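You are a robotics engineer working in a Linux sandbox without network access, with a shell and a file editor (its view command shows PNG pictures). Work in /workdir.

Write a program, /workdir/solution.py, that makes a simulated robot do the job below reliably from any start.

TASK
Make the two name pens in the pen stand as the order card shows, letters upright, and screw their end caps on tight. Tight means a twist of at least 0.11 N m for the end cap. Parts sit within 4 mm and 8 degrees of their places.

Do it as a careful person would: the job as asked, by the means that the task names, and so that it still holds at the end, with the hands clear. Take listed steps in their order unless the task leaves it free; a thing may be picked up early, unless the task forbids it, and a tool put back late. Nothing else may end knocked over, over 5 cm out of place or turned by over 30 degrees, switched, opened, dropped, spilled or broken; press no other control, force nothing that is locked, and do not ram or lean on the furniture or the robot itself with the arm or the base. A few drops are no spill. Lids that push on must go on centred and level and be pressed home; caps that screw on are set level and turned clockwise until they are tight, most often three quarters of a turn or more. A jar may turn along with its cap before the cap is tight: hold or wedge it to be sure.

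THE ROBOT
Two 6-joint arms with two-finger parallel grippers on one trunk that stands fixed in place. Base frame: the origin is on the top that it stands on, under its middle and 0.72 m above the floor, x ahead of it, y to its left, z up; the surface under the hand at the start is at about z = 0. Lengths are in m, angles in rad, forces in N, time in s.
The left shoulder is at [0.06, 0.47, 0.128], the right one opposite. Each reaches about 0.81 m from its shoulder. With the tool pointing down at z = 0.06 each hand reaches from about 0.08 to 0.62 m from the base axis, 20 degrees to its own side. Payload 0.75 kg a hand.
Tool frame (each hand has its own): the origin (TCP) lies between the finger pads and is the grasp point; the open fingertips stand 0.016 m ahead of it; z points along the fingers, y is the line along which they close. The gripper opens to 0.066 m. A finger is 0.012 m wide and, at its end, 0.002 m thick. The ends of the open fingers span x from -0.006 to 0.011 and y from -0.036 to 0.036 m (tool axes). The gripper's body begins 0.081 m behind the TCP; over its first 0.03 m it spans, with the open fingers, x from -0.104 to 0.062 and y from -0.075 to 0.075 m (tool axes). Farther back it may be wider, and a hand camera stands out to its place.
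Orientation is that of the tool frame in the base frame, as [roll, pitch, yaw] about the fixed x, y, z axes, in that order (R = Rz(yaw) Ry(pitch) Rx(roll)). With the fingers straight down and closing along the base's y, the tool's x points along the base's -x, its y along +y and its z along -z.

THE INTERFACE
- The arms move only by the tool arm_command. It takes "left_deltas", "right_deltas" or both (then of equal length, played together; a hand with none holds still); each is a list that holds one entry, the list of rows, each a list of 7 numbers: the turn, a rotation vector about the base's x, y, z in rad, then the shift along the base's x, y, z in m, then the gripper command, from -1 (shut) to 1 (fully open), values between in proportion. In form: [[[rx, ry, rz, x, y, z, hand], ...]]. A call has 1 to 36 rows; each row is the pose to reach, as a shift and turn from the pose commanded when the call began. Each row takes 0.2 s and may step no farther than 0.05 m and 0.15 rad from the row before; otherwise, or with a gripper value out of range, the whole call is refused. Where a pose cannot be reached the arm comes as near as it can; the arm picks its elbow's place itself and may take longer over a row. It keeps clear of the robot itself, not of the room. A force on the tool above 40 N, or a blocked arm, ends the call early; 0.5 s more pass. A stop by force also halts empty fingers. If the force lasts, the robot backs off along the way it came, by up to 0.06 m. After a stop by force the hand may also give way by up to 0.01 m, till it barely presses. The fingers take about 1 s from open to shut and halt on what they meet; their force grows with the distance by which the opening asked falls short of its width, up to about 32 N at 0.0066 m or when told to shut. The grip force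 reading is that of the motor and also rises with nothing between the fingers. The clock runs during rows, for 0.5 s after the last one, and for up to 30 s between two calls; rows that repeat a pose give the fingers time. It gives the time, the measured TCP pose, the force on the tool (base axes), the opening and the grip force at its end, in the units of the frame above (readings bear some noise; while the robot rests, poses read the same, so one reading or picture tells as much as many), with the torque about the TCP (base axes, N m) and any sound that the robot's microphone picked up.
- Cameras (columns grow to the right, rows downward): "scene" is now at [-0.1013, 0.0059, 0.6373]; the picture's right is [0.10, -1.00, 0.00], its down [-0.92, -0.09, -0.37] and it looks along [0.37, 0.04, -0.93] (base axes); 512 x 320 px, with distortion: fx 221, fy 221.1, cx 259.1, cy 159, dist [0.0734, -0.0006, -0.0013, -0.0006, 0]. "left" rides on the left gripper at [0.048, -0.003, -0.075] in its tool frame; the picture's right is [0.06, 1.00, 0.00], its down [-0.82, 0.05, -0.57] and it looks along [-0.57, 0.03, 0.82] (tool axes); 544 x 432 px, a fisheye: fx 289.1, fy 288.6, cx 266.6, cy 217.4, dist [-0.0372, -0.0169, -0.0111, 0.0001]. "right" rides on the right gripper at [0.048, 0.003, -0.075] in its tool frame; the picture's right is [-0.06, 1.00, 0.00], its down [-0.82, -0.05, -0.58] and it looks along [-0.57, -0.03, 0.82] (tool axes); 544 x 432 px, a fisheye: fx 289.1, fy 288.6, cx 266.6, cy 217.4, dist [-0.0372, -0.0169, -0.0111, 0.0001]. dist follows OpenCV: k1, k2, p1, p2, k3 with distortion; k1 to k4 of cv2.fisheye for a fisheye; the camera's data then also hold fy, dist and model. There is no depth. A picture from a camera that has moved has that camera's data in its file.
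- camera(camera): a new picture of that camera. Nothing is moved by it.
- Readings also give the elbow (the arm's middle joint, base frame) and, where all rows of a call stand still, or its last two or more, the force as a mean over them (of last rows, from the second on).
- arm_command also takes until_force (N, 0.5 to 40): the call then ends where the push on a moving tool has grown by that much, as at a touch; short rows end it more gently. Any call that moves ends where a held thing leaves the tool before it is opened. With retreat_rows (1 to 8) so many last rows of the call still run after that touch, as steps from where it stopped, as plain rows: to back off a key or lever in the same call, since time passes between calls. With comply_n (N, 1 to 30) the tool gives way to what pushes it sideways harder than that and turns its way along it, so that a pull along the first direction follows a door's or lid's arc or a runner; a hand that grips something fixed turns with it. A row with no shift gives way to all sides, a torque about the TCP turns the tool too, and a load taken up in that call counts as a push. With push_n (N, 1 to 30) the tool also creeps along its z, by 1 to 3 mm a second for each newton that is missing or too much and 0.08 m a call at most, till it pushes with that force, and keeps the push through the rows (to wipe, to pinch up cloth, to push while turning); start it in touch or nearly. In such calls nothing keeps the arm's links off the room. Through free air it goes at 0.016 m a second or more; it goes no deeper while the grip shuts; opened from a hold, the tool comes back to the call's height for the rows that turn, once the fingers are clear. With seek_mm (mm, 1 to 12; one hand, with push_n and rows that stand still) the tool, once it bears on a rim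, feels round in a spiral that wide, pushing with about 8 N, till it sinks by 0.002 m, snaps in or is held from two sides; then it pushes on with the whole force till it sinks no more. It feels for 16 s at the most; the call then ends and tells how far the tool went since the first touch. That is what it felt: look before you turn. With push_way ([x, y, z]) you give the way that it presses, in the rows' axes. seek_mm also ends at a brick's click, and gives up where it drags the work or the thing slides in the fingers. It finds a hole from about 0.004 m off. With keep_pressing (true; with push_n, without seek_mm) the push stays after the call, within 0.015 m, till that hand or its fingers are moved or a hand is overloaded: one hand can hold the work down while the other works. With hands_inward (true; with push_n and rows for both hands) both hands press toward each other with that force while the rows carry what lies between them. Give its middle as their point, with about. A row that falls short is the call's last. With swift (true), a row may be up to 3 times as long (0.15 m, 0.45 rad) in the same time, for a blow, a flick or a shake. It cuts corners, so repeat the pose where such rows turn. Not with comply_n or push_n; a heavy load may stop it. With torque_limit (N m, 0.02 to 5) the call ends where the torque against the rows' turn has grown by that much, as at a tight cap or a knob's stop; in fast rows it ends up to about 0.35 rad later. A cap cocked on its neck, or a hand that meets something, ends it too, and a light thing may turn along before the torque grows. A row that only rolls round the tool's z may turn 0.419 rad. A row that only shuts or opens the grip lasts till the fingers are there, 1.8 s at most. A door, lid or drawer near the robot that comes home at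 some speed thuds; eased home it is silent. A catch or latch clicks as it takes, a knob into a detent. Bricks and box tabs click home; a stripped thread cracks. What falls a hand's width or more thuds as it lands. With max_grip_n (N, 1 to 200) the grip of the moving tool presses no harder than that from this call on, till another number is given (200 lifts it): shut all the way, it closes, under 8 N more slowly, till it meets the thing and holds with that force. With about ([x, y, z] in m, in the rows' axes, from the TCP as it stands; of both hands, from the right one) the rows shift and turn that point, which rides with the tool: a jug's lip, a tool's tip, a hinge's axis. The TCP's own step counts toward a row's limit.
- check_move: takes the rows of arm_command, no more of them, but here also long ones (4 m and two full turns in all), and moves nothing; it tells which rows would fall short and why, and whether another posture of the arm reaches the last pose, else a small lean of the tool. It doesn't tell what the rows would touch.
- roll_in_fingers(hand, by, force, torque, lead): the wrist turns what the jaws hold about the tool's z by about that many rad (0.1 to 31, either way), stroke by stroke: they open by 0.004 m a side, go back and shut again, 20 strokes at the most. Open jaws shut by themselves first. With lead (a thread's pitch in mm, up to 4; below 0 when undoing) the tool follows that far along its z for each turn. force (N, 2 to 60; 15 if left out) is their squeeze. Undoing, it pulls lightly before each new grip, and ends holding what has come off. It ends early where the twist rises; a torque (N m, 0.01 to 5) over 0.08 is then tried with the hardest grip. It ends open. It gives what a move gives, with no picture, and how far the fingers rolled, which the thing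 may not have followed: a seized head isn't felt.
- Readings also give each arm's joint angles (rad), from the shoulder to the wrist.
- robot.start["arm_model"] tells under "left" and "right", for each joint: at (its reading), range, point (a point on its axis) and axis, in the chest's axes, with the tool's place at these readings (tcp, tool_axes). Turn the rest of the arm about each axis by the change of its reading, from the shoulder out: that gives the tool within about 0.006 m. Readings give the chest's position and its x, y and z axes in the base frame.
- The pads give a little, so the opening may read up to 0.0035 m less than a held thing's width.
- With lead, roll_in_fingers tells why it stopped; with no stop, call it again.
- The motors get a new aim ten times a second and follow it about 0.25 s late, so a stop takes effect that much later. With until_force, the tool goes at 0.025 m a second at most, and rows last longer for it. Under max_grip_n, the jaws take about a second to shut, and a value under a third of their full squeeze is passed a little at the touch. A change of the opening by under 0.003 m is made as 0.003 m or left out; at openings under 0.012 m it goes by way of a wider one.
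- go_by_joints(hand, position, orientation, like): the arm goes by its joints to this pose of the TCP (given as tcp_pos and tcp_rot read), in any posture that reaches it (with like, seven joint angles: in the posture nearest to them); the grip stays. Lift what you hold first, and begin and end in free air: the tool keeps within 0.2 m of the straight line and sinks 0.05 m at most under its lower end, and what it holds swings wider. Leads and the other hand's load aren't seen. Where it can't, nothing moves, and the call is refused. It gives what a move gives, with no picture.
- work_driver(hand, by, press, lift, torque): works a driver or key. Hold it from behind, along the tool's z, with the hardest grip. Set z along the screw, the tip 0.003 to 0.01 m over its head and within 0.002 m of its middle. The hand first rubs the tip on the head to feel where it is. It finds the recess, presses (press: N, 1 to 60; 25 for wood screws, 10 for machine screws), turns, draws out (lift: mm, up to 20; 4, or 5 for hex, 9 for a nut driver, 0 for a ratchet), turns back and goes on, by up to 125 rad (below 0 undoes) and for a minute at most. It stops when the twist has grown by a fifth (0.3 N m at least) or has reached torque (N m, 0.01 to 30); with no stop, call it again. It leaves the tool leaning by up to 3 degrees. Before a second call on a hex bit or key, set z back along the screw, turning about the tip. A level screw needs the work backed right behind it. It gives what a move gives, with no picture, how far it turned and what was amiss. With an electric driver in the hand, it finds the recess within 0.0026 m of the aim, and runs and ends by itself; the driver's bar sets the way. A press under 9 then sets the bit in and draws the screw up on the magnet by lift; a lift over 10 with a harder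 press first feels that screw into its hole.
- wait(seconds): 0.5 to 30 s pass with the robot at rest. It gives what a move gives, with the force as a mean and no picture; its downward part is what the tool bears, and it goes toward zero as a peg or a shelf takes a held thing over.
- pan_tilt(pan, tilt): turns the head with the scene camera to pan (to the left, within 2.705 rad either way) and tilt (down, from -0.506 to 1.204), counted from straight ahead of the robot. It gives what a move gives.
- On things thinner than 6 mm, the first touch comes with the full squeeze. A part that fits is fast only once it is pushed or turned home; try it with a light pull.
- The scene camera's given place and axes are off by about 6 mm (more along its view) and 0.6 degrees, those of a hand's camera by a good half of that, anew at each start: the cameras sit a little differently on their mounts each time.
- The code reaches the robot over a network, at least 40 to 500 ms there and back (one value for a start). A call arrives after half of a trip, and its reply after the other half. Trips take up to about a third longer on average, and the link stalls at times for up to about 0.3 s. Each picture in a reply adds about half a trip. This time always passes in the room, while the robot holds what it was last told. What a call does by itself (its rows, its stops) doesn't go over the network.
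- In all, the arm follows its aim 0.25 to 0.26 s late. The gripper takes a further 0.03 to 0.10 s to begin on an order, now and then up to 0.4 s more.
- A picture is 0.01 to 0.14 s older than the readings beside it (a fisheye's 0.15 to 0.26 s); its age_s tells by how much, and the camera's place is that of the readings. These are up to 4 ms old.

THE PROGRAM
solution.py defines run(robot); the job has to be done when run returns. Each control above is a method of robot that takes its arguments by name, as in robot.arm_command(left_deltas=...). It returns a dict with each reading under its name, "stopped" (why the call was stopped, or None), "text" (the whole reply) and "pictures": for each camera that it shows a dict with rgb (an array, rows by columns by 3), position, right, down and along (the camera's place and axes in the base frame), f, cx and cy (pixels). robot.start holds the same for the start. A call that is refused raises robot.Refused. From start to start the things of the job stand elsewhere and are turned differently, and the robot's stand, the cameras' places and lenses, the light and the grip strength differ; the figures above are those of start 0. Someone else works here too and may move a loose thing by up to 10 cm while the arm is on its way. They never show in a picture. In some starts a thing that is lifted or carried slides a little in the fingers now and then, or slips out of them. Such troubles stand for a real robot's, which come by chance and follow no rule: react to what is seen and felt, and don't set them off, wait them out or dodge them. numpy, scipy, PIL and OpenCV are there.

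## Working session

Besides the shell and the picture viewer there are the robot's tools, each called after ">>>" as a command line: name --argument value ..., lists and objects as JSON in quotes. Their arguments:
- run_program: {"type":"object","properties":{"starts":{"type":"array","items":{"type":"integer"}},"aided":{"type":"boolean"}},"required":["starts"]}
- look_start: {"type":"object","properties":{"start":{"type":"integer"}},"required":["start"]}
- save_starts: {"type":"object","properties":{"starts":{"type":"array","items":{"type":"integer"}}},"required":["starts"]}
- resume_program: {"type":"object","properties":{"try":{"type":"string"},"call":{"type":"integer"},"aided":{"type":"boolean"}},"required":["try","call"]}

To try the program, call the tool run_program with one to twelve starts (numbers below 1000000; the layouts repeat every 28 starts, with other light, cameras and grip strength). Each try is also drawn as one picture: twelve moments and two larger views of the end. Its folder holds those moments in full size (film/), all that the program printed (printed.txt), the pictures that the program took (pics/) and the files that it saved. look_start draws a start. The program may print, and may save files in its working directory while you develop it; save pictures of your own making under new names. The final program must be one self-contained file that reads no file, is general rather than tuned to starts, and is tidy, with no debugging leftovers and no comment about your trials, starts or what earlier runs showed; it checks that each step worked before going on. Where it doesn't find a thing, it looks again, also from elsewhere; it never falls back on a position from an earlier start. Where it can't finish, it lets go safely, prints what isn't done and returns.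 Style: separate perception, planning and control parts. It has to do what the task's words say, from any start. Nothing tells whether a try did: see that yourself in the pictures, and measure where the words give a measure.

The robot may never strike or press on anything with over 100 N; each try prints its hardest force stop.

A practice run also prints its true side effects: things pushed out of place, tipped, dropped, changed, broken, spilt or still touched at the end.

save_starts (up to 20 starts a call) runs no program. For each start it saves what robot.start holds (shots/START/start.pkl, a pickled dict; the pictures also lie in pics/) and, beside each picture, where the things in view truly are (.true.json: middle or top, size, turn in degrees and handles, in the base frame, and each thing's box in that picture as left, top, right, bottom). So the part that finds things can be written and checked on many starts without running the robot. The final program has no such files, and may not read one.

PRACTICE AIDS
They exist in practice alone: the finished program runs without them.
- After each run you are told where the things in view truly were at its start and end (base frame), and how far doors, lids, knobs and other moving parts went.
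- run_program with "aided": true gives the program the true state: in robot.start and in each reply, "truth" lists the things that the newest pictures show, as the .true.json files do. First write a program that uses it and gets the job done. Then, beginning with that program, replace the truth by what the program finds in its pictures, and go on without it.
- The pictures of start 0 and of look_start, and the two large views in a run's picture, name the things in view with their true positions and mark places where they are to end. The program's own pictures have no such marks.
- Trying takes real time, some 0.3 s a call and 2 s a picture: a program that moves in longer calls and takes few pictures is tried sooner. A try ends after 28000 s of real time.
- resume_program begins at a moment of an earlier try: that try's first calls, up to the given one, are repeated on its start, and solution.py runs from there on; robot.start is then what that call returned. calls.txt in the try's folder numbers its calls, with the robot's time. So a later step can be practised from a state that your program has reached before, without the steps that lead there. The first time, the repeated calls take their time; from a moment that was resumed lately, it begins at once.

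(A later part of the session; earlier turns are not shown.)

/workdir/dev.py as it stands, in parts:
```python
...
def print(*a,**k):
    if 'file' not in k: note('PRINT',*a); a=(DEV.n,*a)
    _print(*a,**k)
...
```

```bash
cd /workdir && cat src/60_arm* src/48_closeups* src/35_room* src/20_camera*
```

```text
# ============================================================================
# Control
# ============================================================================


class Trouble(Exception):
    """A step did not work."""


class Stopped(Trouble):
    """The robot ended a move early."""


class Head:
    """The scene camera."""

    ERROR_SPREAD = np.repeat([0.007, 0.012], 3)

    def __init__(self, robot, start):
        self.robot, self.errors = robot, np.zeros(6)
        self.gain = white_balance(start["pictures"]["scene"])

    def camera_pose(self, given):
        frame = rotation(given[..., 3:])
        return given[..., :3] + frame @ self.errors[:3], frame @ rotation(self.errors[3:])

    def look(self):
        return self.view_of(self.robot.camera(camera="scene")["pictures"]["scene"])

    def view_of(self, picture):
        position, frame = given_place(picture)
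        return View(picture, self.gain, self, np.concatenate([position, rotation_vector(frame)]))


class Arm:
    """One arm with its gripper and camera, commanded through its joints."""

    FULL_OPENING = 0.066
    FRICTION = np.array([0.003, 0.009, 0.008, 0.004, 0.004, 0.004])    # by which a moving joint trails its command

    def __init__(self, robot, side, start):
        self.robot, self.side = robot, side
        self.kin = Kinematics(start["arm_model"][side], np.array(start["chest position"]))
        self.take_readings(start)
        self.command, self.grip, self.hold = None, 1.0, None
        self.bias = self.drag = np.zeros(6)    # what sag and friction differ by in the present posture
        self.gain, self.lens = white_balance(start["pictures"][side]), View(start["pictures"][side])
        tcp, tool = self.kin.read_pose(self.q)
        self.mount = (self.lens.position - tcp) @ tool, tool.T @ self.lens.frame
        self.fingertips = self.partner = self.way_out = None

    # ---- state

    def take_readings(self, reply):
        frame = Rotation.from_euler("xyz", reply[self.side + "_tcp_rot"]).as_matrix()
        self.q = self.kin.read_joints(np.array(reply[self.side + "_tcp_pos"]), frame)
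        self.opening = reply[self.side + "_grip_width"]

    def pose(self):
        return self.kin.pose(self.q)

    def point(self, local):
        position, frame = self.pose()
        return position + frame @ local

    def camera_in_hand(self):
        return self.mount[0] + self.kin.errors[:3], self.mount[1] @ rotation(self.kin.errors[3:6])

    def camera_pose(self, q):
        (position, frame), (shift, turn) = self.kin.pose(q), self.camera_in_hand()
        return position + frame @ shift, frame @ turn

    def look(self):
        return View(self.robot.camera(camera=self.side)["pictures"][self.side], self.gain, self, self.q)

    def hand(self):
        """Balls that cover the hand and what it holds, in the tool's frame."""
        balls = hand_balls(max(self.opening, (self.grip + 1) / 2 * self.FULL_OPENING))
        return np.vstack([balls, self.hold.balls()]) if self.hold else balls

    def whole_balls(self, q=None):
        return whole_arm_balls(self.kin, self.q if q is None else q, self.hand())

    # ---- motion

    def send(self, rows, **options):
        rows = np.column_stack([rows, np.full(len(rows), self.grip)])
        try:
            reply = self.robot.arm_command(**{self.side + "_deltas": [rows.tolist()]}, **options)
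        except self.robot.Refused as refusal:
            self.command = None
            raise Stopped(refusal) from refusal
        self.take_readings(reply)
        self.partner.take_readings(reply)
        if reply["stopped"]:
            self.command = self.partner.command = None
            raise Stopped(reply["stopped"])
        if any("out of reach" in key for key in reply):
            self.command = None
            raise Stopped(f"the {self.side} arm fell short")

    def set_command(self, q):
        """Rows count from the commanded pose; only the robot's own joint move sets that outright."""
        position, frame = self.kin.read_pose(q)
        with suppress(self.robot.Refused):
            self.take_readings(self.robot.go_by_joints(
                hand=self.side, position=position.tolist(), orientation=Rotation.from_matrix(frame).as_euler("xyz").tolist(),
                like=np.insert(q * self.kin.signs, 2, 0).tolist()))
        self.command = q

    def known_command(self):
        if self.command is None:
            self.set_command(self.q - self.kin.sag(self.q))
        return self.command

    def play(self, commands, **options):
        """Command one posture per row."""
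        for first in range(0, len(commands), 36):
            part = np.array(commands[first:first + 36])
            (origin, frame), (positions, frames) = self.kin.read_pose(self.known_command()), self.kin.read_pose(part)
            self.send(np.column_stack([rotation_vector(frames @ frame.T), positions - origin]), **options)
            self.command = part[-1]

    def follow(self, chain, pace, rest=1):
        """Run along straight joint lines through these postures, at a share of full speed."""
        if not np.isfinite(chain).all():
            raise Trouble(f"the {self.side} arm cannot reach there")
        dense = np.vstack([joint_line(a, b, 0.002)[1:] for a, b in zip([self.q, *chain], chain)])
        ways = np.tanh(np.diff(dense, axis=0, prepend=[self.q]) / 0.0006)
        dense = np.vstack([self.known_command(), dense - self.kin.sag(dense) + self.FRICTION * ways])
        positions, frames = self.kin.read_pose(dense)
        steps = np.maximum(np.linalg.norm(np.diff(positions, axis=0), axis=1) / 0.045,
                           np.linalg.norm(rotation_vector(frames[1:] @ transpose(frames[:-1])), axis=1) / 0.135)
        steps = np.maximum(steps, np.abs(np.diff(dense, axis=0)).max(1) / 0.2)
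        gone = np.concatenate([[0], np.cumsum(steps / pace + 1e-9)])
        marks = np.linspace(0, gone[-1], int(gone[-1]) + 2)[1:]
        rows = np.column_stack([np.interp(marks, gone, joint) for joint in dense.T])
        self.play([*rows] + [rows[-1]] * rest)

    def glide(self, position, frame=None, pace=0.25):
        """Take the tool there on a straight line."""
        start, start_frame = self.pose()
        shares = np.linspace(0, 1, int(np.linalg.norm(position - start) / 0.012) + 2)[1:, None]
        turn = np.zeros(3) if frame is None else rotation_vector(frame @ start_frame.T)
        self.follow(self.kin.joints(start + shares * (position - start), rotation(shares * turn) @ start_frame), pace)

    def leave(self):
        """Go back out of a tight spot to the pose noted on the way in."""
        way_out, self.way_out = self.way_out, None
        if way_out:
            self.glide(*way_out, pace=0.4)

    def dip_way(self, point):
        """How a point of the tool moves, per unit of height, when the shoulder alone turns."""
        way = self.kin.jacobian(self.q, point)[:, 1]
        return way / way[2]

    def step(self, step):
        """A small step of some joints; the others are relaxed, so that friction holds them."""
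        aim, kick = self.q - self.kin.sag(self.q) + self.bias + step, (self.FRICTION + self.drag) * np.sign(step)
        self.play([aim + kick - step / 2] * int(np.abs(step).max() > 0.03) + [aim + kick] * 2 + [aim])

    def nudge(self, point, shift):
        """Move a point of the tool a little, by the wrist and the shoulder or else the elbow; learn from the result."""
        slopes = self.kin.jacobian(self.q, point)
        joints = [1, 3, 4] if abs(np.linalg.det(unit(slopes.T)[[1, 3, 4]])) > 0.4 else [2, 3, 4]
        step = np.zeros(6)
        step[joints] = np.linalg.solve(slopes[:, joints], shift)
        step *= np.abs(step) * np.linalg.norm(slopes, axis=0) > np.repeat([0.001, 0.00025], 3)
        step /= max(1.0, np.abs(step).max() / 0.05)
        expected = self.q + step
        self.step(step)
        short = 0.35 * np.clip(expected - self.q, -0.008, 0.008)
        self.bias = np.clip(self.bias + short, -0.012, 0.012)
        self.drag = np.clip(self.drag + short * np.sign(step), -self.FRICTION / 2, 0.012)

    def aside(self, point, goal):
        """By how much a dip would take a point of the tool past the goal."""
        miss = goal - self.point(point)
        return np.linalg.norm(miss - miss[2] * self.dip_way(point))

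    def centre(self, point, goal, tolerance, hover=0.0, tries=10):
        """Bring a point of the tool to hover over the goal, on the line along which it dips."""
        for _ in range(tries):
            miss = goal + hover * self.dip_way(point) - self.point(point)
            if self.aside(point, goal) < tolerance and abs(miss[2]) < 0.0015:
                return
            self.nudge(point, miss)

    def dip(self, point, depth):
        """Lower a point of the tool by the shoulder alone."""
        self.step(np.eye(6)[1] * np.clip(-depth / self.kin.jacobian(self.q, point)[2, 1], -0.08, 0.08))

    def twist(self, angle, step=0.4, **options):
        """Turn the wrist to this angle."""
        start = self.known_command()
        shares = np.linspace(0, 1, int(abs(angle - start[5]) / step) + 2)[1:, None]
        self.play(start + shares * np.eye(6)[5] * (angle - start[5]), **options)

    def ask_opening(self, opening):
        """The fingers go there with the next move."""
        self.grip = float(np.clip(2 * opening / self.FULL_OPENING - 1, -1, 1))

    def set_opening(self, opening):
        self.ask_opening(opening)
        self.send(np.zeros((1, 6)))


# ---- Close looks: a part in the fingers, a barrel over its hole, the tip of a rod

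BARREL_END = turned_shape([(6.05, 0), (6.05, 26)])


def across(view, point):
    """The horizontal direction at right angles to the line of sight."""
    return unit(np.cross(point - view.position, UP))


def past_fingers(opening):
    """A test for outline points that the fingers of the camera's own hand do not hide."""
    def usable(view, points, normals):
        tcp, tool = view.arm.kin.pose(view.q)
        lines = (points + 0.0007 * normals)[:, None] + np.linspace(0.001, 0.06, 40)[:, None] * unit(view.position - points)[:, None]
        x, y, z = np.moveaxis((lines - tcp) @ tool, -1, 0)
        back, out = 0.016 - z, np.abs(y) - opening / 2
        return ~((back > -0.0012) & (np.abs(x - 0.003) < 0.0067 + 0.37 * back) & (out > 0.087 * back - 0.0003) & (out < 0.0032 + 0.5 * back)).any(1)
    return usable


def find_in_hand(view, hold, opening, reach):
    """The pose, in the tool's frame, of a part that may have slid in the fingers."""
    tcp, tool = view.arm.kin.pose(view.q)
    kind, position = hold.kind, tcp + tool @ hold.point
    slide = np.cross(unit(position - view.position), tool[:, 1])
    freedom = shifts(slide * reach, tool[:, 1] * 0.0015) + swelling(0.0004)
    fit = fit_outline([view], kind.shape, position, tool @ hold.turn, freedom, None, past_fingers(opening))
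    return Fit((fit.position - tcp) @ tool, tool.T @ fit.frame, fit.score, fit.swelling)


def picture_axes(view, point):
    """The level and the rising direction at right angles to the line of sight."""
    side = across(view, point)
    return np.array([side, np.cross(side, unit(point - view.position))])


def find_barrel(view, foot, reach=0.004):
    """The lower end of an upright barrel; nothing is learnt along the line of sight."""
    side = across(view, foot)
    freedom = shifts(side * reach, UP * 0.003) + turns(np.cross(UP, side) * 0.08) + swelling(0.0003)
    return fit_outline([view], BARREL_END, foot, np.eye(3), freedom, None, lambda view, points, normals: normals[:, 2] < 0.5)


def barrel_error(views, holes, hole, foot):
    """From two sides: where a barrel's foot is, counted from the hole, and the turn that sets it upright.

    Each view has its own idea of where the hole is, which takes the errors of its arm out.
    """
    fits = [find_barrel(view, foot + own - hole) for view, own in zip(views, holes)]
    if min(fit.score for fit in fits) < 0.4:
        return None
    axes = np.array([picture_axes(view, foot) * [[1], [0.15]] for view in views])
    offsets = apply(axes, np.array([fit.position for fit in fits]) - holes)
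    leans = [fit.frame[:, 2] @ side for fit, side in zip(fits, axes[:, 0])]
    return np.linalg.lstsq(axes.reshape(-1, 3), offsets.ravel())[0], np.cross(np.linalg.lstsq(axes[:, 0], leans)[0], UP)


def rod_shape(length):
    return turned_shape([(0.6, 0), (1.2, -0.6), (1.5, -1.5), (1.5, -1000 * length)])


def not_below(view, points, normals):
    return normals[:, 2] > -0.3


def refine_tip(views, rod, length):
    """The tip of a standing rod, of which this length is bare, from a good guess."""
    freedom = shifts(X * 0.002, Y * 0.002) + turns(X * 0.02, Y * 0.02)
    return fit_outline(views, rod_shape(min(length - 0.003, 0.025)), rod.position, rod.frame, freedom, None, not_below)


def find_tip(views, upright, length):
    """The tip of a rod whose pen may lean any way in its hole."""
    def leaning(way):
        return np.array([*way, *np.cross(UP, way) / (ROD_TOP - STAND_TOP / 2), 0])

    steps, shape = np.arange(-2, 3) * 0.0045, rod_shape(min(length - 0.003, 0.05))
    freedom = [leaning(X * 0.003), leaning(Y * 0.003), *turns(X * 0.012, Y * 0.012)]
    fits = [fit_outline(views, shape, upright + way, rotation(leaning(way)[3:6]), freedom, None, not_below)
            for way in grid(np.zeros(3), X, Y, steps, steps).reshape(-1, 3)]
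    return refine_tip(views, max(fits, key=lambda fit: fit.score), length)


def find_on_rod(views, kind, position, opening, rise=0.0):
    """A round bead on a standing pen."""
    return search_outline(views, kind.shape, position, 0.009, rise, kind.colour, past_fingers(opening))


def tops_stack(views, kind, position):
    """Whether two views agree that the uppermost bead on a rod is at about this place, and not lower."""
    first, second = fits = [locate(view, Part(kind, position), 0.01) for view in views]
    note("stack", "%.2f %.2f" % (first.score, second.score), (first.position - position) * 1e3, (second.position - first.position) * 1e3)
    return min(fit.score for fit in fits) > 0.3 and np.linalg.norm(first.position - second.position) < 0.0024


# ---- The stand and the order card

STAND_TOP = 0.0465
CARD_WIDTH, CARD_HEIGHT = 0.42, 0.28
HOLE = turned_shape([(6.8, 0)])


def find_stand(view):
    """Rough middles of the two holes, by matching the stand's top in a view from above."""
    step, best = 0.002, (0.3, None)
    xs, ys = np.arange(0.05, 0.5, step), np.arange(-0.4, 0.4, step)
    top = view.sample(grid(UP * STAND_TOP, X, Y, xs, ys))
    offsets = grid(np.zeros(3), X, Y, np.arange(-14, 15) * step, np.arange(-40, 41) * step)
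    for yaw in np.radians(np.arange(-40, 41, 2)):
        across, along, _ = np.moveaxis(offsets @ axis_turn(2, yaw), -1, 0)
        model = np.full(offsets.shape, (190, 135, 75), np.float32)
        model[np.hypot(abs(along) - 0.045, across) < 0.007] = 40, 25, 10
        model[(abs(along - 0.064) < 0.004) & (abs(across) < 0.015)] = 50, 160, 145
        model[(abs(along + 0.064) < 0.004) & (abs(across) < 0.015)] = 135, 70, 150
        _, score, _, (column, row) = cv2.minMaxLoc(cv2.matchTemplate(top, cv2.GaussianBlur(model, (0, 0), 1), cv2.TM_CCOEFF_NORMED))
        if score > best[0]:
            middle, half = np.array([xs[row + 14], ys[column + 40], STAND_TOP]), 0.045 * level(yaw + np.pi / 2)
            best = score, {TEAL: middle + half, PURPLE: middle - half}
    return best[1]


def refine_hole(views, hole, ways):
    return fit_outline(views, HOLE, hole, np.eye(3), shifts(*ways), DARK).position


def find_card(view):
    """The middle and the heading of the line along which the card's face meets the table."""
    step, best = 0.004, (0.0, None)
    xs, ys = np.arange(0.25, 0.85, step), np.arange(-0.7, 0.8, step)
    table = grid(np.zeros(3), X, Y, xs, ys)
    colours = view.sample(table)
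    paper = (WHITE(colours) * (tones(colours)[0] > -0.2) * view.frames(table, 1)).astype(np.float32)
    offsets = grid(np.zeros(3), X, Y, np.arange(-30, 31) * step, np.arange(-65, 66) * step)
    for yaw in np.radians(np.arange(-24, 25, 1.5)):
        behind, along, _ = np.moveaxis(offsets @ axis_turn(2, yaw), -1, 0)
        beside = abs(along) > CARD_WIDTH / 2
        model = np.where(beside | (behind < 0), -3.0 * (abs(behind + 0.005) < 0.025), np.exp(-np.abs(behind) / 0.03))
        _, score, _, (column, row) = cv2.minMaxLoc(cv2.matchTemplate(paper, model.astype(np.float32), cv2.TM_CCORR))
        if score > max(best[0], 100):
            best = score, (np.array([xs[row + 30], ys[column + 65], 0.0]), yaw)
    return best[1]


# ============================================================================
# Perception
# ============================================================================

WOOD = np.array([190.0, 160.0, 110.0])


class View:
    """A picture with its lens and its place in the room; gain makes the table's colour WOOD."""

    def __init__(self, data, gain=1.0, arm=None, q=None):
        self.rgb = (np.asarray(data["rgb"])[..., :3] * gain).astype(np.float32)
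        self.focal = np.array([data["f"], data.get("fy", data["f"])])
        self.middle = np.array([data["cx"], data["cy"]])
        self.dist = np.array(data.get("dist", np.zeros(5)), float)
        self.fisheye = data.get("model") == "fisheye"
        self.position, self.frame = given_place(data)
        self.arm, self.q = arm, q
        self.update()

    def update(self):
        """Take over the newest calibration of the arm that carries the camera."""
        if self.arm is not None:
            self.position, self.frame = self.arm.camera_pose(self.q)

    def pixels(self, local):
        """Pixels of points given in the camera's axes."""
        x, y, z, k = local[..., 0], local[..., 1], local[..., 2], self.dist
        if self.fisheye:
            across = np.maximum(np.hypot(x, y), 1e-12)
            angle = np.arctan2(across, z)
            t = np.minimum(angle, 1.15) ** 2
            scale = angle * (1 + t * (k[0] + t * (k[1] + t * (k[2] + t * k[3])))) / across
            x, y = x * scale, y * scale
        else:
            a, b = x / np.maximum(z, 1e-3), y / np.maximum(z, 1e-3)
            r = np.minimum(a * a + b * b, 4.0)
            scale = 1 + r * (k[0] + r * (k[1] + r * k[4]))
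            x = a * scale + 2 * k[2] * a * b + k[3] * (r + 2 * a * a)
            y = b * scale + 2 * k[3] * a * b + k[2] * (r + 2 * b * b)
        return np.stack([x, y], -1) * self.focal + self.middle

    def directions(self, pixels):
        """Inverse of pixels: unit vectors in the camera's axes."""
        aim = (np.asarray(pixels, float) - self.middle) / self.focal
        flat = aim.copy()
        for _ in range(16):
            if self.fisheye:
                angle = np.linalg.norm(flat, axis=-1, keepdims=True)
                local = np.concatenate([flat * np.sinc(angle / np.pi), np.cos(angle)], -1)
            else:
                local = np.concatenate([flat, np.ones_like(flat[..., :1])], -1)
            flat += 0.7 * (aim - (self.pixels(local) - self.middle) / self.focal)
        return unit(local)

    def project(self, points):
        return self.pixels((np.asarray(points) - self.position) @ self.frame)

    def toward(self, points):
        return unit((np.asarray(points) - self.position) @ self.frame)

    def at_height(self, directions, z):
        """Where lines of sight, given in the camera's axes, come down to this height."""
        rays = directions @ self.frame.T
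        return self.position + rays * (z - self.position[2]) / np.minimum(rays[..., 2:], -1e-3)

    def pixel_size(self, point):
        return np.linalg.norm(point - self.position, axis=-1) / self.focal[0]

    def holds(self, pixels, border):
        inside = ((pixels > border) & (pixels < np.array(self.rgb.shape[1::-1]) - border)).all(-1)
        return inside & (np.linalg.norm(pixels - self.middle, axis=-1) < (self.focal[0] - border if self.fisheye else np.inf))

    def frames(self, points, border=6):
        return self.holds(self.project(points), border)

    def sample(self, points):
        """The colours at a grid of points in the room."""
        pixels = self.project(points).astype(np.float32)
        return cv2.remap(self.rgb, pixels[..., 0], pixels[..., 1], cv2.INTER_CUBIC, borderMode=cv2.BORDER_REPLICATE)

    @cached_property
    def spots(self):
        return find_spots(self)


def given_place(picture):
    axes = np.array([picture["right"], picture["down"], picture["along"]]).T
    return np.array(picture["position"], float), Rotation.from_matrix(axes).as_matrix()


def grid(centre, down, right, rows, columns):
    """Points centre + rows * down + columns * right, laid out as a picture."""
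    return centre + np.multiply.outer(rows, down)[:, None] + np.multiply.outer(columns, right)


def white_balance(picture):
    view = View(picture)
    table = grid(np.zeros(3), X, Y, np.linspace(0, 0.5, 40), np.linspace(-0.5, 0.5, 70))
    colours = view.sample(table)[view.frames(table)]
    red, green, blue = colours.T
    wood = colours[(red > 0.97 * green) & (green > 1.08 * blue) & (red > 80)]
    return WOOD / np.median(wood, 0) if len(wood) > 20 else np.ones(3)
```

```bash
cd /workdir && cat dev.py mk.sh rep.sh off.py t_job.py t_v.py ed.py; ls runs | tail -20; ./rep.sh 050 | head -80
```

```text
# ---- development helpers
import pickle, os, sys, time, traceback, copy
np.set_printoptions(precision=1, suppress=True, linewidth=200)
def short(r):
    return ' | '.join(l for l in r['text'].split('\n') if not l.startswith(('left_','right_','chest','head','t:')) and 'joints allow' not in l)
class DEV: n=0; t=0; shop=None; pics=0; log=None; truth=None
def note(*a):
    if DEV.log is None: DEV.log=open('log.txt','w',buffering=1)
    print(DEV.n,*[x.round(3).tolist() if isinstance(x,np.ndarray) and a[0]=='plan' else x for x in a],file=DEV.log)
class Spy:
    def __init__(s,robot): s.r=robot; s.start=robot.start; s.Refused=robot.Refused
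    def __getattr__(s,name):
        def f(**k):
            r=getattr(s.r,name)(**k); DEV.n+=1; DEV.t=r.get('t',DEV.t)
            if r.get('stopped') or 'sound' in r['text'].lower(): note('STOP' if r.get('stopped') else 'SOUND',short(r)[:230])
            if 'torque_limit' in k: note('torque',np.array(r[[x for x in k if x.endswith('deltas')][0].split('_')[0]+'_torque'])*100)
            if name=='camera':
                fr=sys._getframe(2); os.makedirs('looks',exist_ok=True); p=dict(r['pictures'][k['camera']]); p['rgb']=cv2.imencode('.png',np.asarray(p['rgb']))[1]
                pickle.dump(dict(camera=k['camera'],picture=p,tag=fr.f_code.co_name,state=state_of(DEV.shop),truth=r.get('truth')),open('looks/%04d_%s_%s.pkl'%(DEV.n,fr.f_code.co_name,k['camera']),'wb'))
            return r
        return f
KN={k.name:k for k in KINDS}
def state_of(w):
    b=w.bench; nm=lambda i:i if isinstance(i,str) else i.name
    return copy.deepcopy(dict(n=DEV.n,head=w.head.errors,card=b.card,holes=b.holes and {k.name:v for k,v in b.holes.items()},stacks={k.name:[nm(i) for i in v] for k,v in b.stacks.items()},
      order=[k.name for k in b.order],finished=[k.name for k in b.finished],parts=[(p.kind.name,p.position,p.frame,p.letters) for p in b.parts],
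      arms=[dict(errors=a.kin.errors,q=a.q,opening=a.opening,command=a.command,grip=a.grip,hold=a.hold and {**vars(a.hold),'kind':a.hold.kind.name}) for a in w.arms]))
def restore(w,s):
    b=w.bench; w.head.errors=s['head']; b.card=s['card']; b.holes=s['holes'] and {KN[k]:v for k,v in s['holes'].items()}; b.stacks={KN[k]:[KN.get(i,i) for i in v] for k,v in s['stacks'].items()}
    b.order=[KN[k] for k in s.get('order',[k.name for k in PENS])]; b.finished=[KN[k] for k in s.get('finished',[])]
    b.parts=[Part(KN[k],*r) for k,*r in s['parts']]
    for a,d in zip(w.arms,s['arms']):
        a.kin.set_errors(d['errors']); a.q,a.opening,a.command,a.grip=d['q'],d['opening'],d['command'],d['grip']; a.hold=d['hold'] and Hold(**{**d['hold'],'kind':KN[d['hold']['kind']]})
def save(name,im): cv2.imwrite(name+'.png',np.ascontiguousarray(im[...,::-1]).clip(0,255).astype(np.uint8))
RESUME=None; LIMIT=99
_Workshop,_advance,_run,_make_room=Workshop,advance,run,make_room
class Enough(BaseException): pass
def mark(shop,*a):
    pickle.dump(state_of(shop),open('state_%d.pkl'%DEV.n,'wb')); note('=====',*a,'t %.0f'%DEV.t)
def advance(shop,pen):
    global LIMIT
    mark(shop,pen.name,name_of((missing(shop.bench,pen)+['tighten'])[0]))
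    LIMIT-=1
    if LIMIT<0: raise Enough
    return _advance(shop,pen)
def make_room(shop):
    if shop.bench.stacks: return
    mark(shop,'room',shop.bench.order[0].name,len(shop.bench.parts)); _make_room(shop)
_print=print
def print(*a,**k):
    if 'file' not in k: note('PRINT',*a); a=(DEV.n,*a)
    _print(*a,**k)
def run(robot):
    global Workshop
    spy=Spy(robot); t=time.time()
    if RESUME: spy.start=pickle.load(open('/workdir/runs/%s/start.pkl'%RESUME[0],'rb'))
    pickle.dump(spy.start,open('start.pkl','wb')); w=DEV.shop=_Workshop(spy); Workshop=lambda r:w
    if RESUME:
        restore(w,pickle.load(open('/workdir/runs/%s/state_%d.pkl'%RESUME,'rb'))); DEV.n=RESUME[1]; w.survey=lambda:None
        if w.bench.stacks: globals()['choose_order']=lambda arms,b:b.order
    try: _run(spy)
    except Enough: pass
    except Exception: note(traceback.format_exc()); print("\n".join(l for l in traceback.format_exc().split("\n") if "~~" not in l and "^^" not in l)[-500:])
    print('calls',DEV.n,'t',DEV.t,'real %.0f'%(time.time()-t))
_step=Arm.step
def step_spy(self,step):
    q=self.q.copy(); _step(self,step)
    if DEV.steps is None: DEV.steps=open('steps.txt','w',buffering=1)
    print(DEV.n,self.side[0],sys._getframe(1).f_code.co_name,'q',' '.join('%.2f'%x for x in q),'ask',' '.join('%5.1f'%x for x in step*1e3),'got',' '.join('%5.1f'%x for x in (self.q-q)*1e3),file=DEV.steps)
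DEV.steps=None; Arm.step=step_spy
_play=Arm.play; DEV.plays=None
def play_spy(self,commands,**o):
    q=self.q.copy(); c=self.known_command().copy(); _play(self,commands,**o)
    if DEV.plays is None: DEV.plays=open('plays.pkl','wb',buffering=0)
    pickle.dump((DEV.n,self.side,sys._getframe(2).f_code.co_name,q,c,np.array(commands),self.q.copy(),self.hold is not None),DEV.plays)
Arm.play=play_spy
#!/bin/bash
# usage: mk.sh ['python line']  -> solution.py (development build)
(cat src/*.py dev.py; echo "$1") > solution.py; python3 -m py_compile solution.py; python3 -m pyflakes solution.py 2>/dev/null | grep -i undefined
#!/bin/bash
# summary of runs: step durations in calls, troubles, retries
for d in runs/$1*; do echo "== $d"; awk '
$2=="=====" {n=0}
$2=="tip"||$2=="no"{ if(++n>1) r=r" "$1}
$2=="barrel"{b++}
$2=="aside"{a++}
$2=="STOP" && !/torque grew/ {print "  " substr($0,1,160)}
$2=="SOUND" {print "  " substr($0,1,160)}
$2=="first"{f++}
END{print "  retried dips:" r " barrel looks " b " aside " a " cap starts " f}' $d/log.txt; done
from lib import *
from lib import _Workshop
import json
def truth(s):
    seen={}
    for c in ['scene','left','right']:
        for t in json.load(open(f'/workdir/shots/{s%28}/pics/000_{c}.true.json'))['things']: seen[(t['name'],tuple(t['centre']))]=t
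    return list(seen.values())
NAMES={'letter bead':CUBE,'pink round bead':PINK,'yellow round bead':YELLOW,'end cap':CAP,'teal pen':TEAL,'purple pen':PURPLE}
class Dummy:
    def __init__(s,start): s.start=start
def load(run):
    start,calls=pickle.load(open(f'/workdir/runs/{run}/calls.pkl','rb'))
    w=_Workshop(Dummy(start)); views=[]; scenes=[w.first_view]
    for name,k,r in calls:
        if name=='camera':
            c=k['camera']
            if c=='scene': scenes.append(w.head.view_of(r['pictures'][c]))
            else:
                a=w.arms[SIDES.index(c)]; views.append((a,r['pictures'][c]))
        else:
            for a in w.arms: a.take_readings(r)
    return w,scenes,[a.view_of(p) for a,p in views],calls
def sheet(ims,cols,name='a'):
    H=max(i.shape[0] for i in ims);W=max(i.shape[1] for i in ims); rows=(len(ims)+cols-1)//cols
    o=np.zeros((rows*H,cols*W,3),np.float32)
    for k,im in enumerate(ims): o[k//cols*H:k//cols*H+im.shape[0],k%cols*W:k%cols*W+im.shape[1]]=im if im.ndim==3 else im[...,None]
    save('/workdir/v/'+name,o)
def calibrated(run):
    w,scenes,views,calls=load(run); e,h=pickle.load(open(f'/workdir/runs/{run}/cal.pkl','rb'))
    for a,x in zip(w.arms,e): a.kin.set_errors(x)
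    w.head.errors=h
    for v in views+scenes: v.update()
    w.bench.card,w.bench.holes=find_card(scenes[1]),find_stand(scenes[1])
    return w,scenes,views,calls
_W={}
def looks(run,pattern='*'):
    """yields (name, shop restored, view, record)"""
    d=glob.glob(f'/workdir/runs/{run}*')[0]
    if d not in _W: _W[d]=_Workshop(Dummy(pickle.load(open(d+'/start.pkl','rb'))))
    w=_W[d]
    for f in sorted(glob.glob(f'{d}/looks/{pattern}.pkl')):
        r=pickle.load(open(f,'rb')); restore(w,r['state']); p=dict(r['picture']); p['rgb']=cv2.imdecode(p['rgb'],1)
        a=None if r['camera']=='scene' else w.arms[SIDES.index(r['camera'])]
        yield os.path.basename(f)[:-4],w,View(p,a.gain,a,a.q) if a else w.head.view_of(p),r
def crop(v,p,half=.02,n=200,fits=(),text=None,up=UP):
    d=unit(p-v.position); r=unit(np.cross(d,up)); dn=np.cross(d,r); u=np.linspace(-half,half,n); im=np.ascontiguousarray(v.sample(grid(p,dn,r,u,u)))
    for k,(sh,f) in enumerate(fits):
        P,_=outline(v,f.position+sh@f.frame.T,36)
        for x in P:
            x=v.position+(x-v.position)*((p-v.position)@d)/((x-v.position)@d)-p; cv2.circle(im,(int(round((x@r/half+1)*(n-1)/2)),int(round((x@dn/half+1)*(n-1)/2))),1,[(255,0,0),(0,0,255)][k%2],-1)
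    if text: cv2.putText(im,text,(2,12),0,.42,(255,255,0))
    return im
from t_plan import *
import lib
class Fake:
    Refused=KeyError
def dry(s,seed=0,verbose=True):
    w=world(s); b=w.bench; out=[]; t0=time.time(); cubes=[p for p in b.parts if p.kind is CUBE]; seq={TEAL:cubes[:6],PURPLE:cubes[6:]}; rng=np.random.default_rng(seed)
    for a in w.arms:
        a.q=park_posture(a.kin); e=rng.normal(0,.6,len(a.kin.errors))*Kinematics.ERROR_SPREAD*(seed>0); a.kin.set_errors(e)
        def follow(chain,pace,rest=1,a=a):
            assert np.isfinite(chain).all(); a.q=np.array(chain[-1]); a.command=a.q
        a.follow=follow; a.set_command=lambda q:None
    def opening(a,x): a.ask_opening(x); a.opening=x
    def take(plan,part):
        a=plan.arm; w.park(a.partner); opening(a,open_width(part.kind)); h=hold_for(part,plan.tool); p=part.position-plan.tool@h.point
        w.reach(a,p+HOVER*UP,plan.tool); b.parts.remove(part); a.hold=h; opening(a,part.kind.width); return a
    def aside(a,pen):
        a.hold.letters=part.letters
        stop=w.planner(pen).resting_place(a,a.hold,w.rng)[1]
        if stop is None: raise Trouble('no stop')
        pos,tool=a.hold.tool_pose(stop.position,stop.frame); w.reach(a,pos+HOVER*UP,tool); opening(a,open_width(a.hold.kind)); stop.letters=a.hold.letters; a.hold=None; b.parts.append(stop); return stop
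    caps=[p for p in b.parts if p.kind is CAP]; b.parts.append(Part(CAP,np.array([.02,-.27,.007])))
    for c,l in zip(cubes,'ELBBEPTOOS'): c.letters=np.eye(7)[LETTERS.index(l)]*5
    b.order=choose_order(w.arms,b); out.append(b.order[0].name[0])
    for part in list(b.parts):
        pen=b.pen_of(part) or b.order[1]
        p=w.planner(pen,part).plan_ahead(w.rng)
        if p:
            out.append('<%s %.1f>'%(part.kind.name[:3],p.cost)); stop=aside(take(p,part),pen); seq[pen]=[stop if x is part else x for x in seq[pen]]
    for pen,items in [(pen,[pen,*ORDER[pen],CAP]) for pen in b.order]:
        for item in items:
            c=[p for p in b.parts if p.kind is item] if not isinstance(item,str) else seq[pen][:1]
            if isinstance(item,str): seq[pen]=seq[pen][1:]
            nm=item if isinstance(item,str) else item.name[:3]
            try:
                if not c: raise Trouble('-')
                for _ in range(3):
                    p,part=min(((Planner(w.arms,b,pen,x).plan(w.rng),x) for x in c),key=lambda e:e[0].cost)
                    if p.cost>3.5+3*(item is CAP) or not p.direct: out.append('%s%s%s%.1f'%(nm,'' if p.arm is None else p.arm.side[0].upper(),'*' if not p.direct else ':',p.cost))
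                    if not np.isfinite(p.cost): b.parts.remove(part); raise Trouble('inf %s'%part.position.round(2).tolist())
                    a=take(p,part)
                    if p.direct: break
                    c=[aside(a,pen)]
                h=a.hold; pl=w.planner(pen); hole=b.holes[pen]
                if item is pen:
                    opening(a.partner,.066); tool,q=pl.for_standing(a,h,w.rng)
                    if q is None: raise Trouble('no witness')
                    w.reach(a,hole-tool@h.foot()+.045*UP,tool); w.travel(a.partner,q); a.glide(hole-tool@h.foot()-.014*UP-.045*unit(tool[:,2]*[1,1,0]),tool)
                elif item is CAP:
                    cost,frame,ht=pl.for_screwing(a,h); out.append('s%.1f'%cost); opening(a.partner,.034); w.park(a); hp=hole*[1,1,0]+(SEATED+PEN_GRIP)*UP-ht@STEADY_POINT
                    w.reach(a.partner,hp-.04*unit(ht[:,2]*[1,1,0]),ht); qq=a.partner.q; a.partner.glide(hp,ht); w.travel(a,frame-[0,.075,0,0,0,0]); a.hold=None; w.park(a); a.partner.q=qq
                else:
                    cost,frame=least(*pl.at_pen(a,h)); pos,tool=h.tool_pose(hole*[1,1,0]+(ROD_TOP+.035)*UP,frame); w.reach(a,pos+SIDE_STEP*tool[:,1],tool); a.glide(pos,tool)
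                a.hold=None; opening(a,open_width(kind_of(item)))
            except Trouble as e:
                if str(e)!='-': out.append('[%s: %s]'%(nm,e))
                for a in w.arms: a.hold=None; a.q=park_posture(a.kin)
            if item is pen: b.stacks[pen]=[]
            else: b.stacks[pen].append(item)
    try:
        for a in w.arms: w.park(a)
    except Trouble as e: out.append('[end %s]'%e)
    print(s,' '.join(out),'%.0fs'%(time.time()-t0),flush=True)
if __name__=='__main__':
    for s in eval(sys.argv[1]): dry(s,int(sys.argv[2])*(s+1))
from off import *
# usage: t_v.py half run:n,n,n ...
ims=[]; half=float(sys.argv[1])
for arg in sys.argv[2:]:
  run,ns=arg.split(':')
  for n in ns.split(','):
   for name,w,v,r in looks(run,'%04d*'%int(n)):
    b=w.bench; a=v.arm; tcp=a.pose()[0]
    if half==0: im=v.rgb.copy(); cv2.putText(im,name,(2,12),0,.42,(255,255,0)); ims.append(im); continue
    if 'inspect' in name: c=min(b.parts,key=lambda p:np.linalg.norm((p.position-tcp)[:2])).position
    elif 'check' in name or 'pick' in name or 'aside' in name: c=a.point(a.hold.point)
    else:
        pen=min(b.holes,key=lambda p:np.linalg.norm((b.holes[p]-tcp)[:2])); c=b.holes[pen]*[1,1,0]+((b.stack_top(pen)+.194)/2 if pen in b.stacks else .06)*UP
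    ims.append(crop(v,c,half,240,[],run[-2:]+' '+name))
sheet(ims,5 if half else 2)
def sub(p,old,new):
    p='/workdir/src/'+p if not p.startswith(('/','src','dev','t_')) else p
    s=open(p).read(); assert s.count(old)==1,(p,s.count(old),old); open(p,'w').write(s.replace(old,new))
def between(p,a,b,new):
    p='/workdir/src/'+p if not p.startswith(('/','src','dev','t_')) else p
    s=open(p).read(); assert s.count(a)==1,(p,s.count(a),a); i=s.index(a); j=s.index(b,i) if b else len(s); open(p,'w').write(s[:i]+new+s[j:])
044_start7
045_start7
046_start7
047_start2
048_start2
049_start28
049_start29
049_start31
049_start32
049_start35
049_start53
050_start33
050_start34
050_start36
050_start37
050_start38
050_start39
050_start40
050_start41
050_start81
== runs/050_start33
  retried dips: barrel looks 8 aside  cap starts 1
== runs/050_start34
  retried dips: 573 barrel looks 6 aside 1 cap starts 1
== runs/050_start36
  retried dips: barrel looks 8 aside 1 cap starts 2
== runs/050_start37
  retried dips: barrel looks 6 aside 1 cap starts 2
== runs/050_start38
  retried dips: 220 barrel looks 8 aside 1 cap starts 2
== runs/050_start39
  retried dips: barrel looks 8 aside 1 cap starts 2
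== runs/050_start40
  retried dips: 313 barrel looks 6 aside 1 cap starts 1
== runs/050_start41
  retried dips: barrel looks 7 aside 2 cap starts 2
== runs/050_start81
  retried dips: barrel looks 9 aside 2 cap starts 2
```

```bash
cd /workdir && for d in runs/050_*; do echo == $d; grep PRINT $d/log.txt | cut -c1-150; done; python3 - <<'E'
import glob,re,collections,numpy as np
S=collections.defaultdict(list)
for f in glob.glob('runs/0[45][089]_*/log.txt'):
    k=0
    for l in open(f):
        p=l.split()
        if len(p)>1 and p[1]=='plan': k=0
        m=re.match(r'(\d+) inspect (\w+) \w+ ([\d.]+) \[(.*)\] (.*)',l)
        if m: S[m[2],k].append((float(m[3]),float(m[5]),f[5:-8]+':'+m[1])); k+=1
for k in sorted(S):
    v=sorted(S[k]); print(k,len(v),'med',np.median([x[0] for x in v]),[(x[0],x[1],x[2][9:]) for x in v[:7]])
    if k[0]=='letter': print('    by letter',[(x[0],x[1],x[2][9:]) for x in sorted(v,key=lambda x:x[1])[:9]])
E
```

```text
== runs/050_start33
310 PRINT Trouble with the teal pen: no hand can bring the pink bead to its place
310 PRINT Trouble with the teal pen: no hand can bring the pink bead to its place
310 PRINT Trouble with the teal pen: no hand can bring the pink bead to its place
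310 PRINT Trouble with the teal pen: no hand can bring the pink bead to its place
310 PRINT Trouble with the teal pen: no hand can bring the pink bead to its place
310 PRINT Trouble with the teal pen: no hand can bring the pink bead to its place
687 PRINT Not done on the teal pen: pink bead, end cap, tightening the cap
687 PRINT calls 687 t 1002.0 real 1372
== runs/050_start34
176 PRINT Trouble with the purple pen: the bead does not fit over its rod as it is held
669 PRINT Trouble with the teal pen: the letter bead is not where it was
697 PRINT Trouble with the teal pen: the letter bead is not where it was
721 PRINT Trouble with the teal pen: the letter bead is not where it was
747 PRINT Trouble with the teal pen: the letter bead is not where it was
773 PRINT Trouble with the teal pen: the letter bead is not where it was
799 PRINT Trouble with the teal pen: the letter bead is not where it was
802 PRINT Not done on the teal pen: letter bead E, letter bead P, pink bead, end cap, tightening the cap
802 PRINT calls 802 t 1160.9 real 1365
== runs/050_start36
141 PRINT Trouble with the teal pen: the letter bead is not where it was
882 PRINT calls 882 t 1375.9 real 1958
== runs/050_start37
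840 PRINT calls 840 t 1140.9 real 1827
== runs/050_start38
498 PRINT Trouble with the teal pen: the letter bead is not where it was
872 PRINT calls 872 t 1157.6 real 1705
== runs/050_start39
843 PRINT calls 843 t 1184.0 real 1675
== runs/050_start40
747 PRINT Trouble with the purple pen: the end cap is not where it was
763 PRINT Trouble with the purple pen: the end cap is not where it was
777 PRINT Trouble with the purple pen: the end cap is not where it was
790 PRINT Trouble with the purple pen: the end cap is not where it was
803 PRINT Trouble with the purple pen: the end cap is not where it was
816 PRINT Trouble with the purple pen: the end cap is not where it was
819 PRINT Not done on the purple pen: end cap, tightening the cap
819 PRINT calls 819 t 1283.8 real 1540
== runs/050_start41
870 PRINT calls 870 t 1466.0 real 2063
== runs/050_start81
92 PRINT Trouble with the purple pen: the purple pen is not where it was
326 PRINT Trouble with the purple pen: the letter bead is not where it was
907 PRINT calls 907 t 1273.6 real 1808
('end', 0) 35 med 0.57 [(0.25, 0.0, '40:747'), (0.25, 0.0, '40:763'), (0.25, 0.0, '40:777'), (0.25, 0.0, '40:790'), (0.25, 0.0, '40:803'), (0.26, 0.0, '40:816'), (0.36, 0.0, '39:351')]
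('end', 1) 29 med 0.57 [(0.37, 0.0, '39:353'), (0.38, 0.0, '2:355'), (0.4, 0.0, '36:775'), (0.46, 0.0, '2:333'), (0.47, 0.0, '34:360'), (0.48, 0.0, '36:428'), (0.52, 0.0, '28:880')]
('end', 2) 29 med 0.6 [(0.38, 0.0, '36:780'), (0.38, 0.0, '39:358'), (0.44, 0.0, '2:359'), (0.49, 0.0, '2:337'), (0.49, 0.0, '28:470'), (0.49, 0.0, '36:433'), (0.51, 0.0, '34:367')]
('letter', 0) 167 med 0.89 [(0.1, 0.0, '31:864'), (0.16, 0.1, '31:771'), (0.19, 0.0, '29:309'), (0.23, 0.0, '38:498'), (0.27, 0.0, '31:903'), (0.41, 0.0, '81:326'), (0.42, 0.0, '29:725')]
    by letter [(0.1, 0.0, '31:864'), (0.19, 0.0, '29:309'), (0.23, 0.0, '38:498'), (0.27, 0.0, '31:903'), (0.41, 0.0, '81:326'), (0.42, 0.0, '29:725'), (0.48, 0.0, '29:595'), (0.49, -0.0, '31:942'), (0.51, -0.0, '36:141')]
('letter', 1) 149 med 0.82 [(0.65, 3.6, '37:183'), (0.67, 4.1, '28:227'), (0.67, 4.2, '41:294'), (0.68, 3.8, '34:514'), (0.7, 3.6, '31:248'), (0.71, 4.0, '38:647'), (0.71, 4.2, '38:193')]
    by letter [(0.93, 2.2, '31:121'), (0.91, 2.5, '35:220'), (0.92, 2.5, '31:279'), (0.88, 2.7, '39:648'), (0.73, 2.8, '40:679'), (0.83, 2.8, '29:380'), (0.84, 2.8, '81:701'), (0.87, 2.8, '29:227'), (0.77, 2.9, '29:411')]
('letter', 2) 149 med 0.82 [(0.51, 2.9, '34:799'), (0.51, 3.7, '34:773'), (0.52, 2.5, '34:721'), (0.52, 2.8, '34:747'), (0.55, 3.4, '34:669'), (0.56, 3.4, '34:697'), (0.59, 3.4, '35:310')]
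    by letter [(0.91, 2.2, '81:705'), (0.93, 2.3, '39:652'), (0.94, 2.3, '31:284'), (0.79, 2.4, '53:464'), (0.86, 2.4, '29:416'), (0.52, 2.5, '34:721'), (0.81, 2.5, '32:300'), (0.92, 2.5, '31:126'), (0.85, 2.6, '81:738')]
('pink', 0) 11 med 0.46 [(0.41, 0.0, '28:846'), (0.42, 0.0, '31:368'), (0.43, 0.0, '36:362'), (0.44, 0.0, '38:710'), (0.46, 0.0, '41:328'), (0.46, 0.0, '81:767'), (0.48, 0.0, '39:316')]
('pink', 1) 11 med 0.48 [(0.37, 0.0, '36:364'), (0.41, 0.0, '39:318'), (0.46, 0.0, '81:769'), (0.47, 0.0, '32:693'), (0.48, 0.0, '28:848'), (0.48, 0.0, '37:316'), (0.48, 0.0, '41:330')]
('pink', 2) 11 med 0.46 [(0.31, 0.0, '39:325'), (0.34, 0.0, '36:371'), (0.41, 0.0, '31:374'), (0.42, 0.0, '32:699'), (0.44, 0.0, '37:322'), (0.46, 0.0, '41:338'), (0.47, 0.0, '28:852')]
('purple', 0) 19 med 0.54 [(0.44, 0.0, '81:90'), (0.51, 0.0, '31:518'), (0.51, 0.0, '37:479'), (0.52, 0.0, '28:87'), (0.53, 0.0, '32:85'), (0.53, 0.0, '53:108'), (0.53, 0.0, '34:84')]
('purple', 1) 19 med 0.54 [(0.35, 0.0, '81:92'), (0.5, 0.0, '37:481'), (0.51, 0.0, '31:520'), (0.51, 0.0, '32:87'), (0.51, 0.0, '53:110'), (0.52, 0.0, '28:89'), (0.52, 0.0, '33:317')]
('purple', 2) 18 med 0.56 [(0.5, 0.0, '37:486'), (0.51, 0.0, '31:527'), (0.52, 0.0, '28:93'), (0.52, 0.0, '32:93'), (0.52, 0.0, '53:118'), (0.52, 0.0, '39:466'), (0.54, 0.0, '33:325')]
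('teal', 0) 15 med 0.58 [(0.55, 0.0, '53:257'), (0.55, 0.0, '81:512'), (0.56, 0.0, '41:86'), (0.57, 0.0, '28:576'), (0.57, 0.0, '35:86'), (0.57, 0.0, '38:445'), (0.58, 0.0, '32:399')]
('teal', 1) 15 med 0.56 [(0.53, 0.0, '53:259'), (0.54, 0.0, '28:578'), (0.55, 0.0, '35:88'), (0.55, 0.0, '33:88'), (0.55, 0.0, '81:514'), (0.56, 0.0, '36:88'), (0.56, 0.0, '38:447')]
('teal', 2) 15 med 0.57 [(0.54, 0.0, '53:263'), (0.55, 0.0, '28:582'), (0.55, 0.0, '35:92'), (0.55, 0.0, '36:92'), (0.56, 0.0, '33:96'), (0.56, 0.0, '38:453'), (0.56, 0.0, '81:518')]
('yellow', 0) 47 med 0.59 [(0.52, 0.0, '28:434'), (0.52, 0.0, '40:541'), (0.54, 0.0, '39:519'), (0.55, 0.0, '28:121'), (0.55, 0.0, '53:211'), (0.55, 0.0, '34:129'), (0.56, 0.0, '32:327')]
('yellow', 1) 47 med 0.59 [(0.46, 0.0, '40:543'), (0.47, 0.0, '28:436'), (0.48, 0.0, '53:246'), (0.49, 0.0, '53:186'), (0.5, 0.0, '34:131'), (0.51, 0.0, '32:377'), (0.51, 0.0, '39:521')]
('yellow', 2) 47 med 0.55 [(0.37, 0.0, '53:229'), (0.39, 0.0, '34:135'), (0.39, 0.0, '40:549'), (0.39, 0.0, '81:204'), (0.4, 0.0, '53:251'), (0.42, 0.0, '53:193'), (0.42, 0.0, '53:217')]
```

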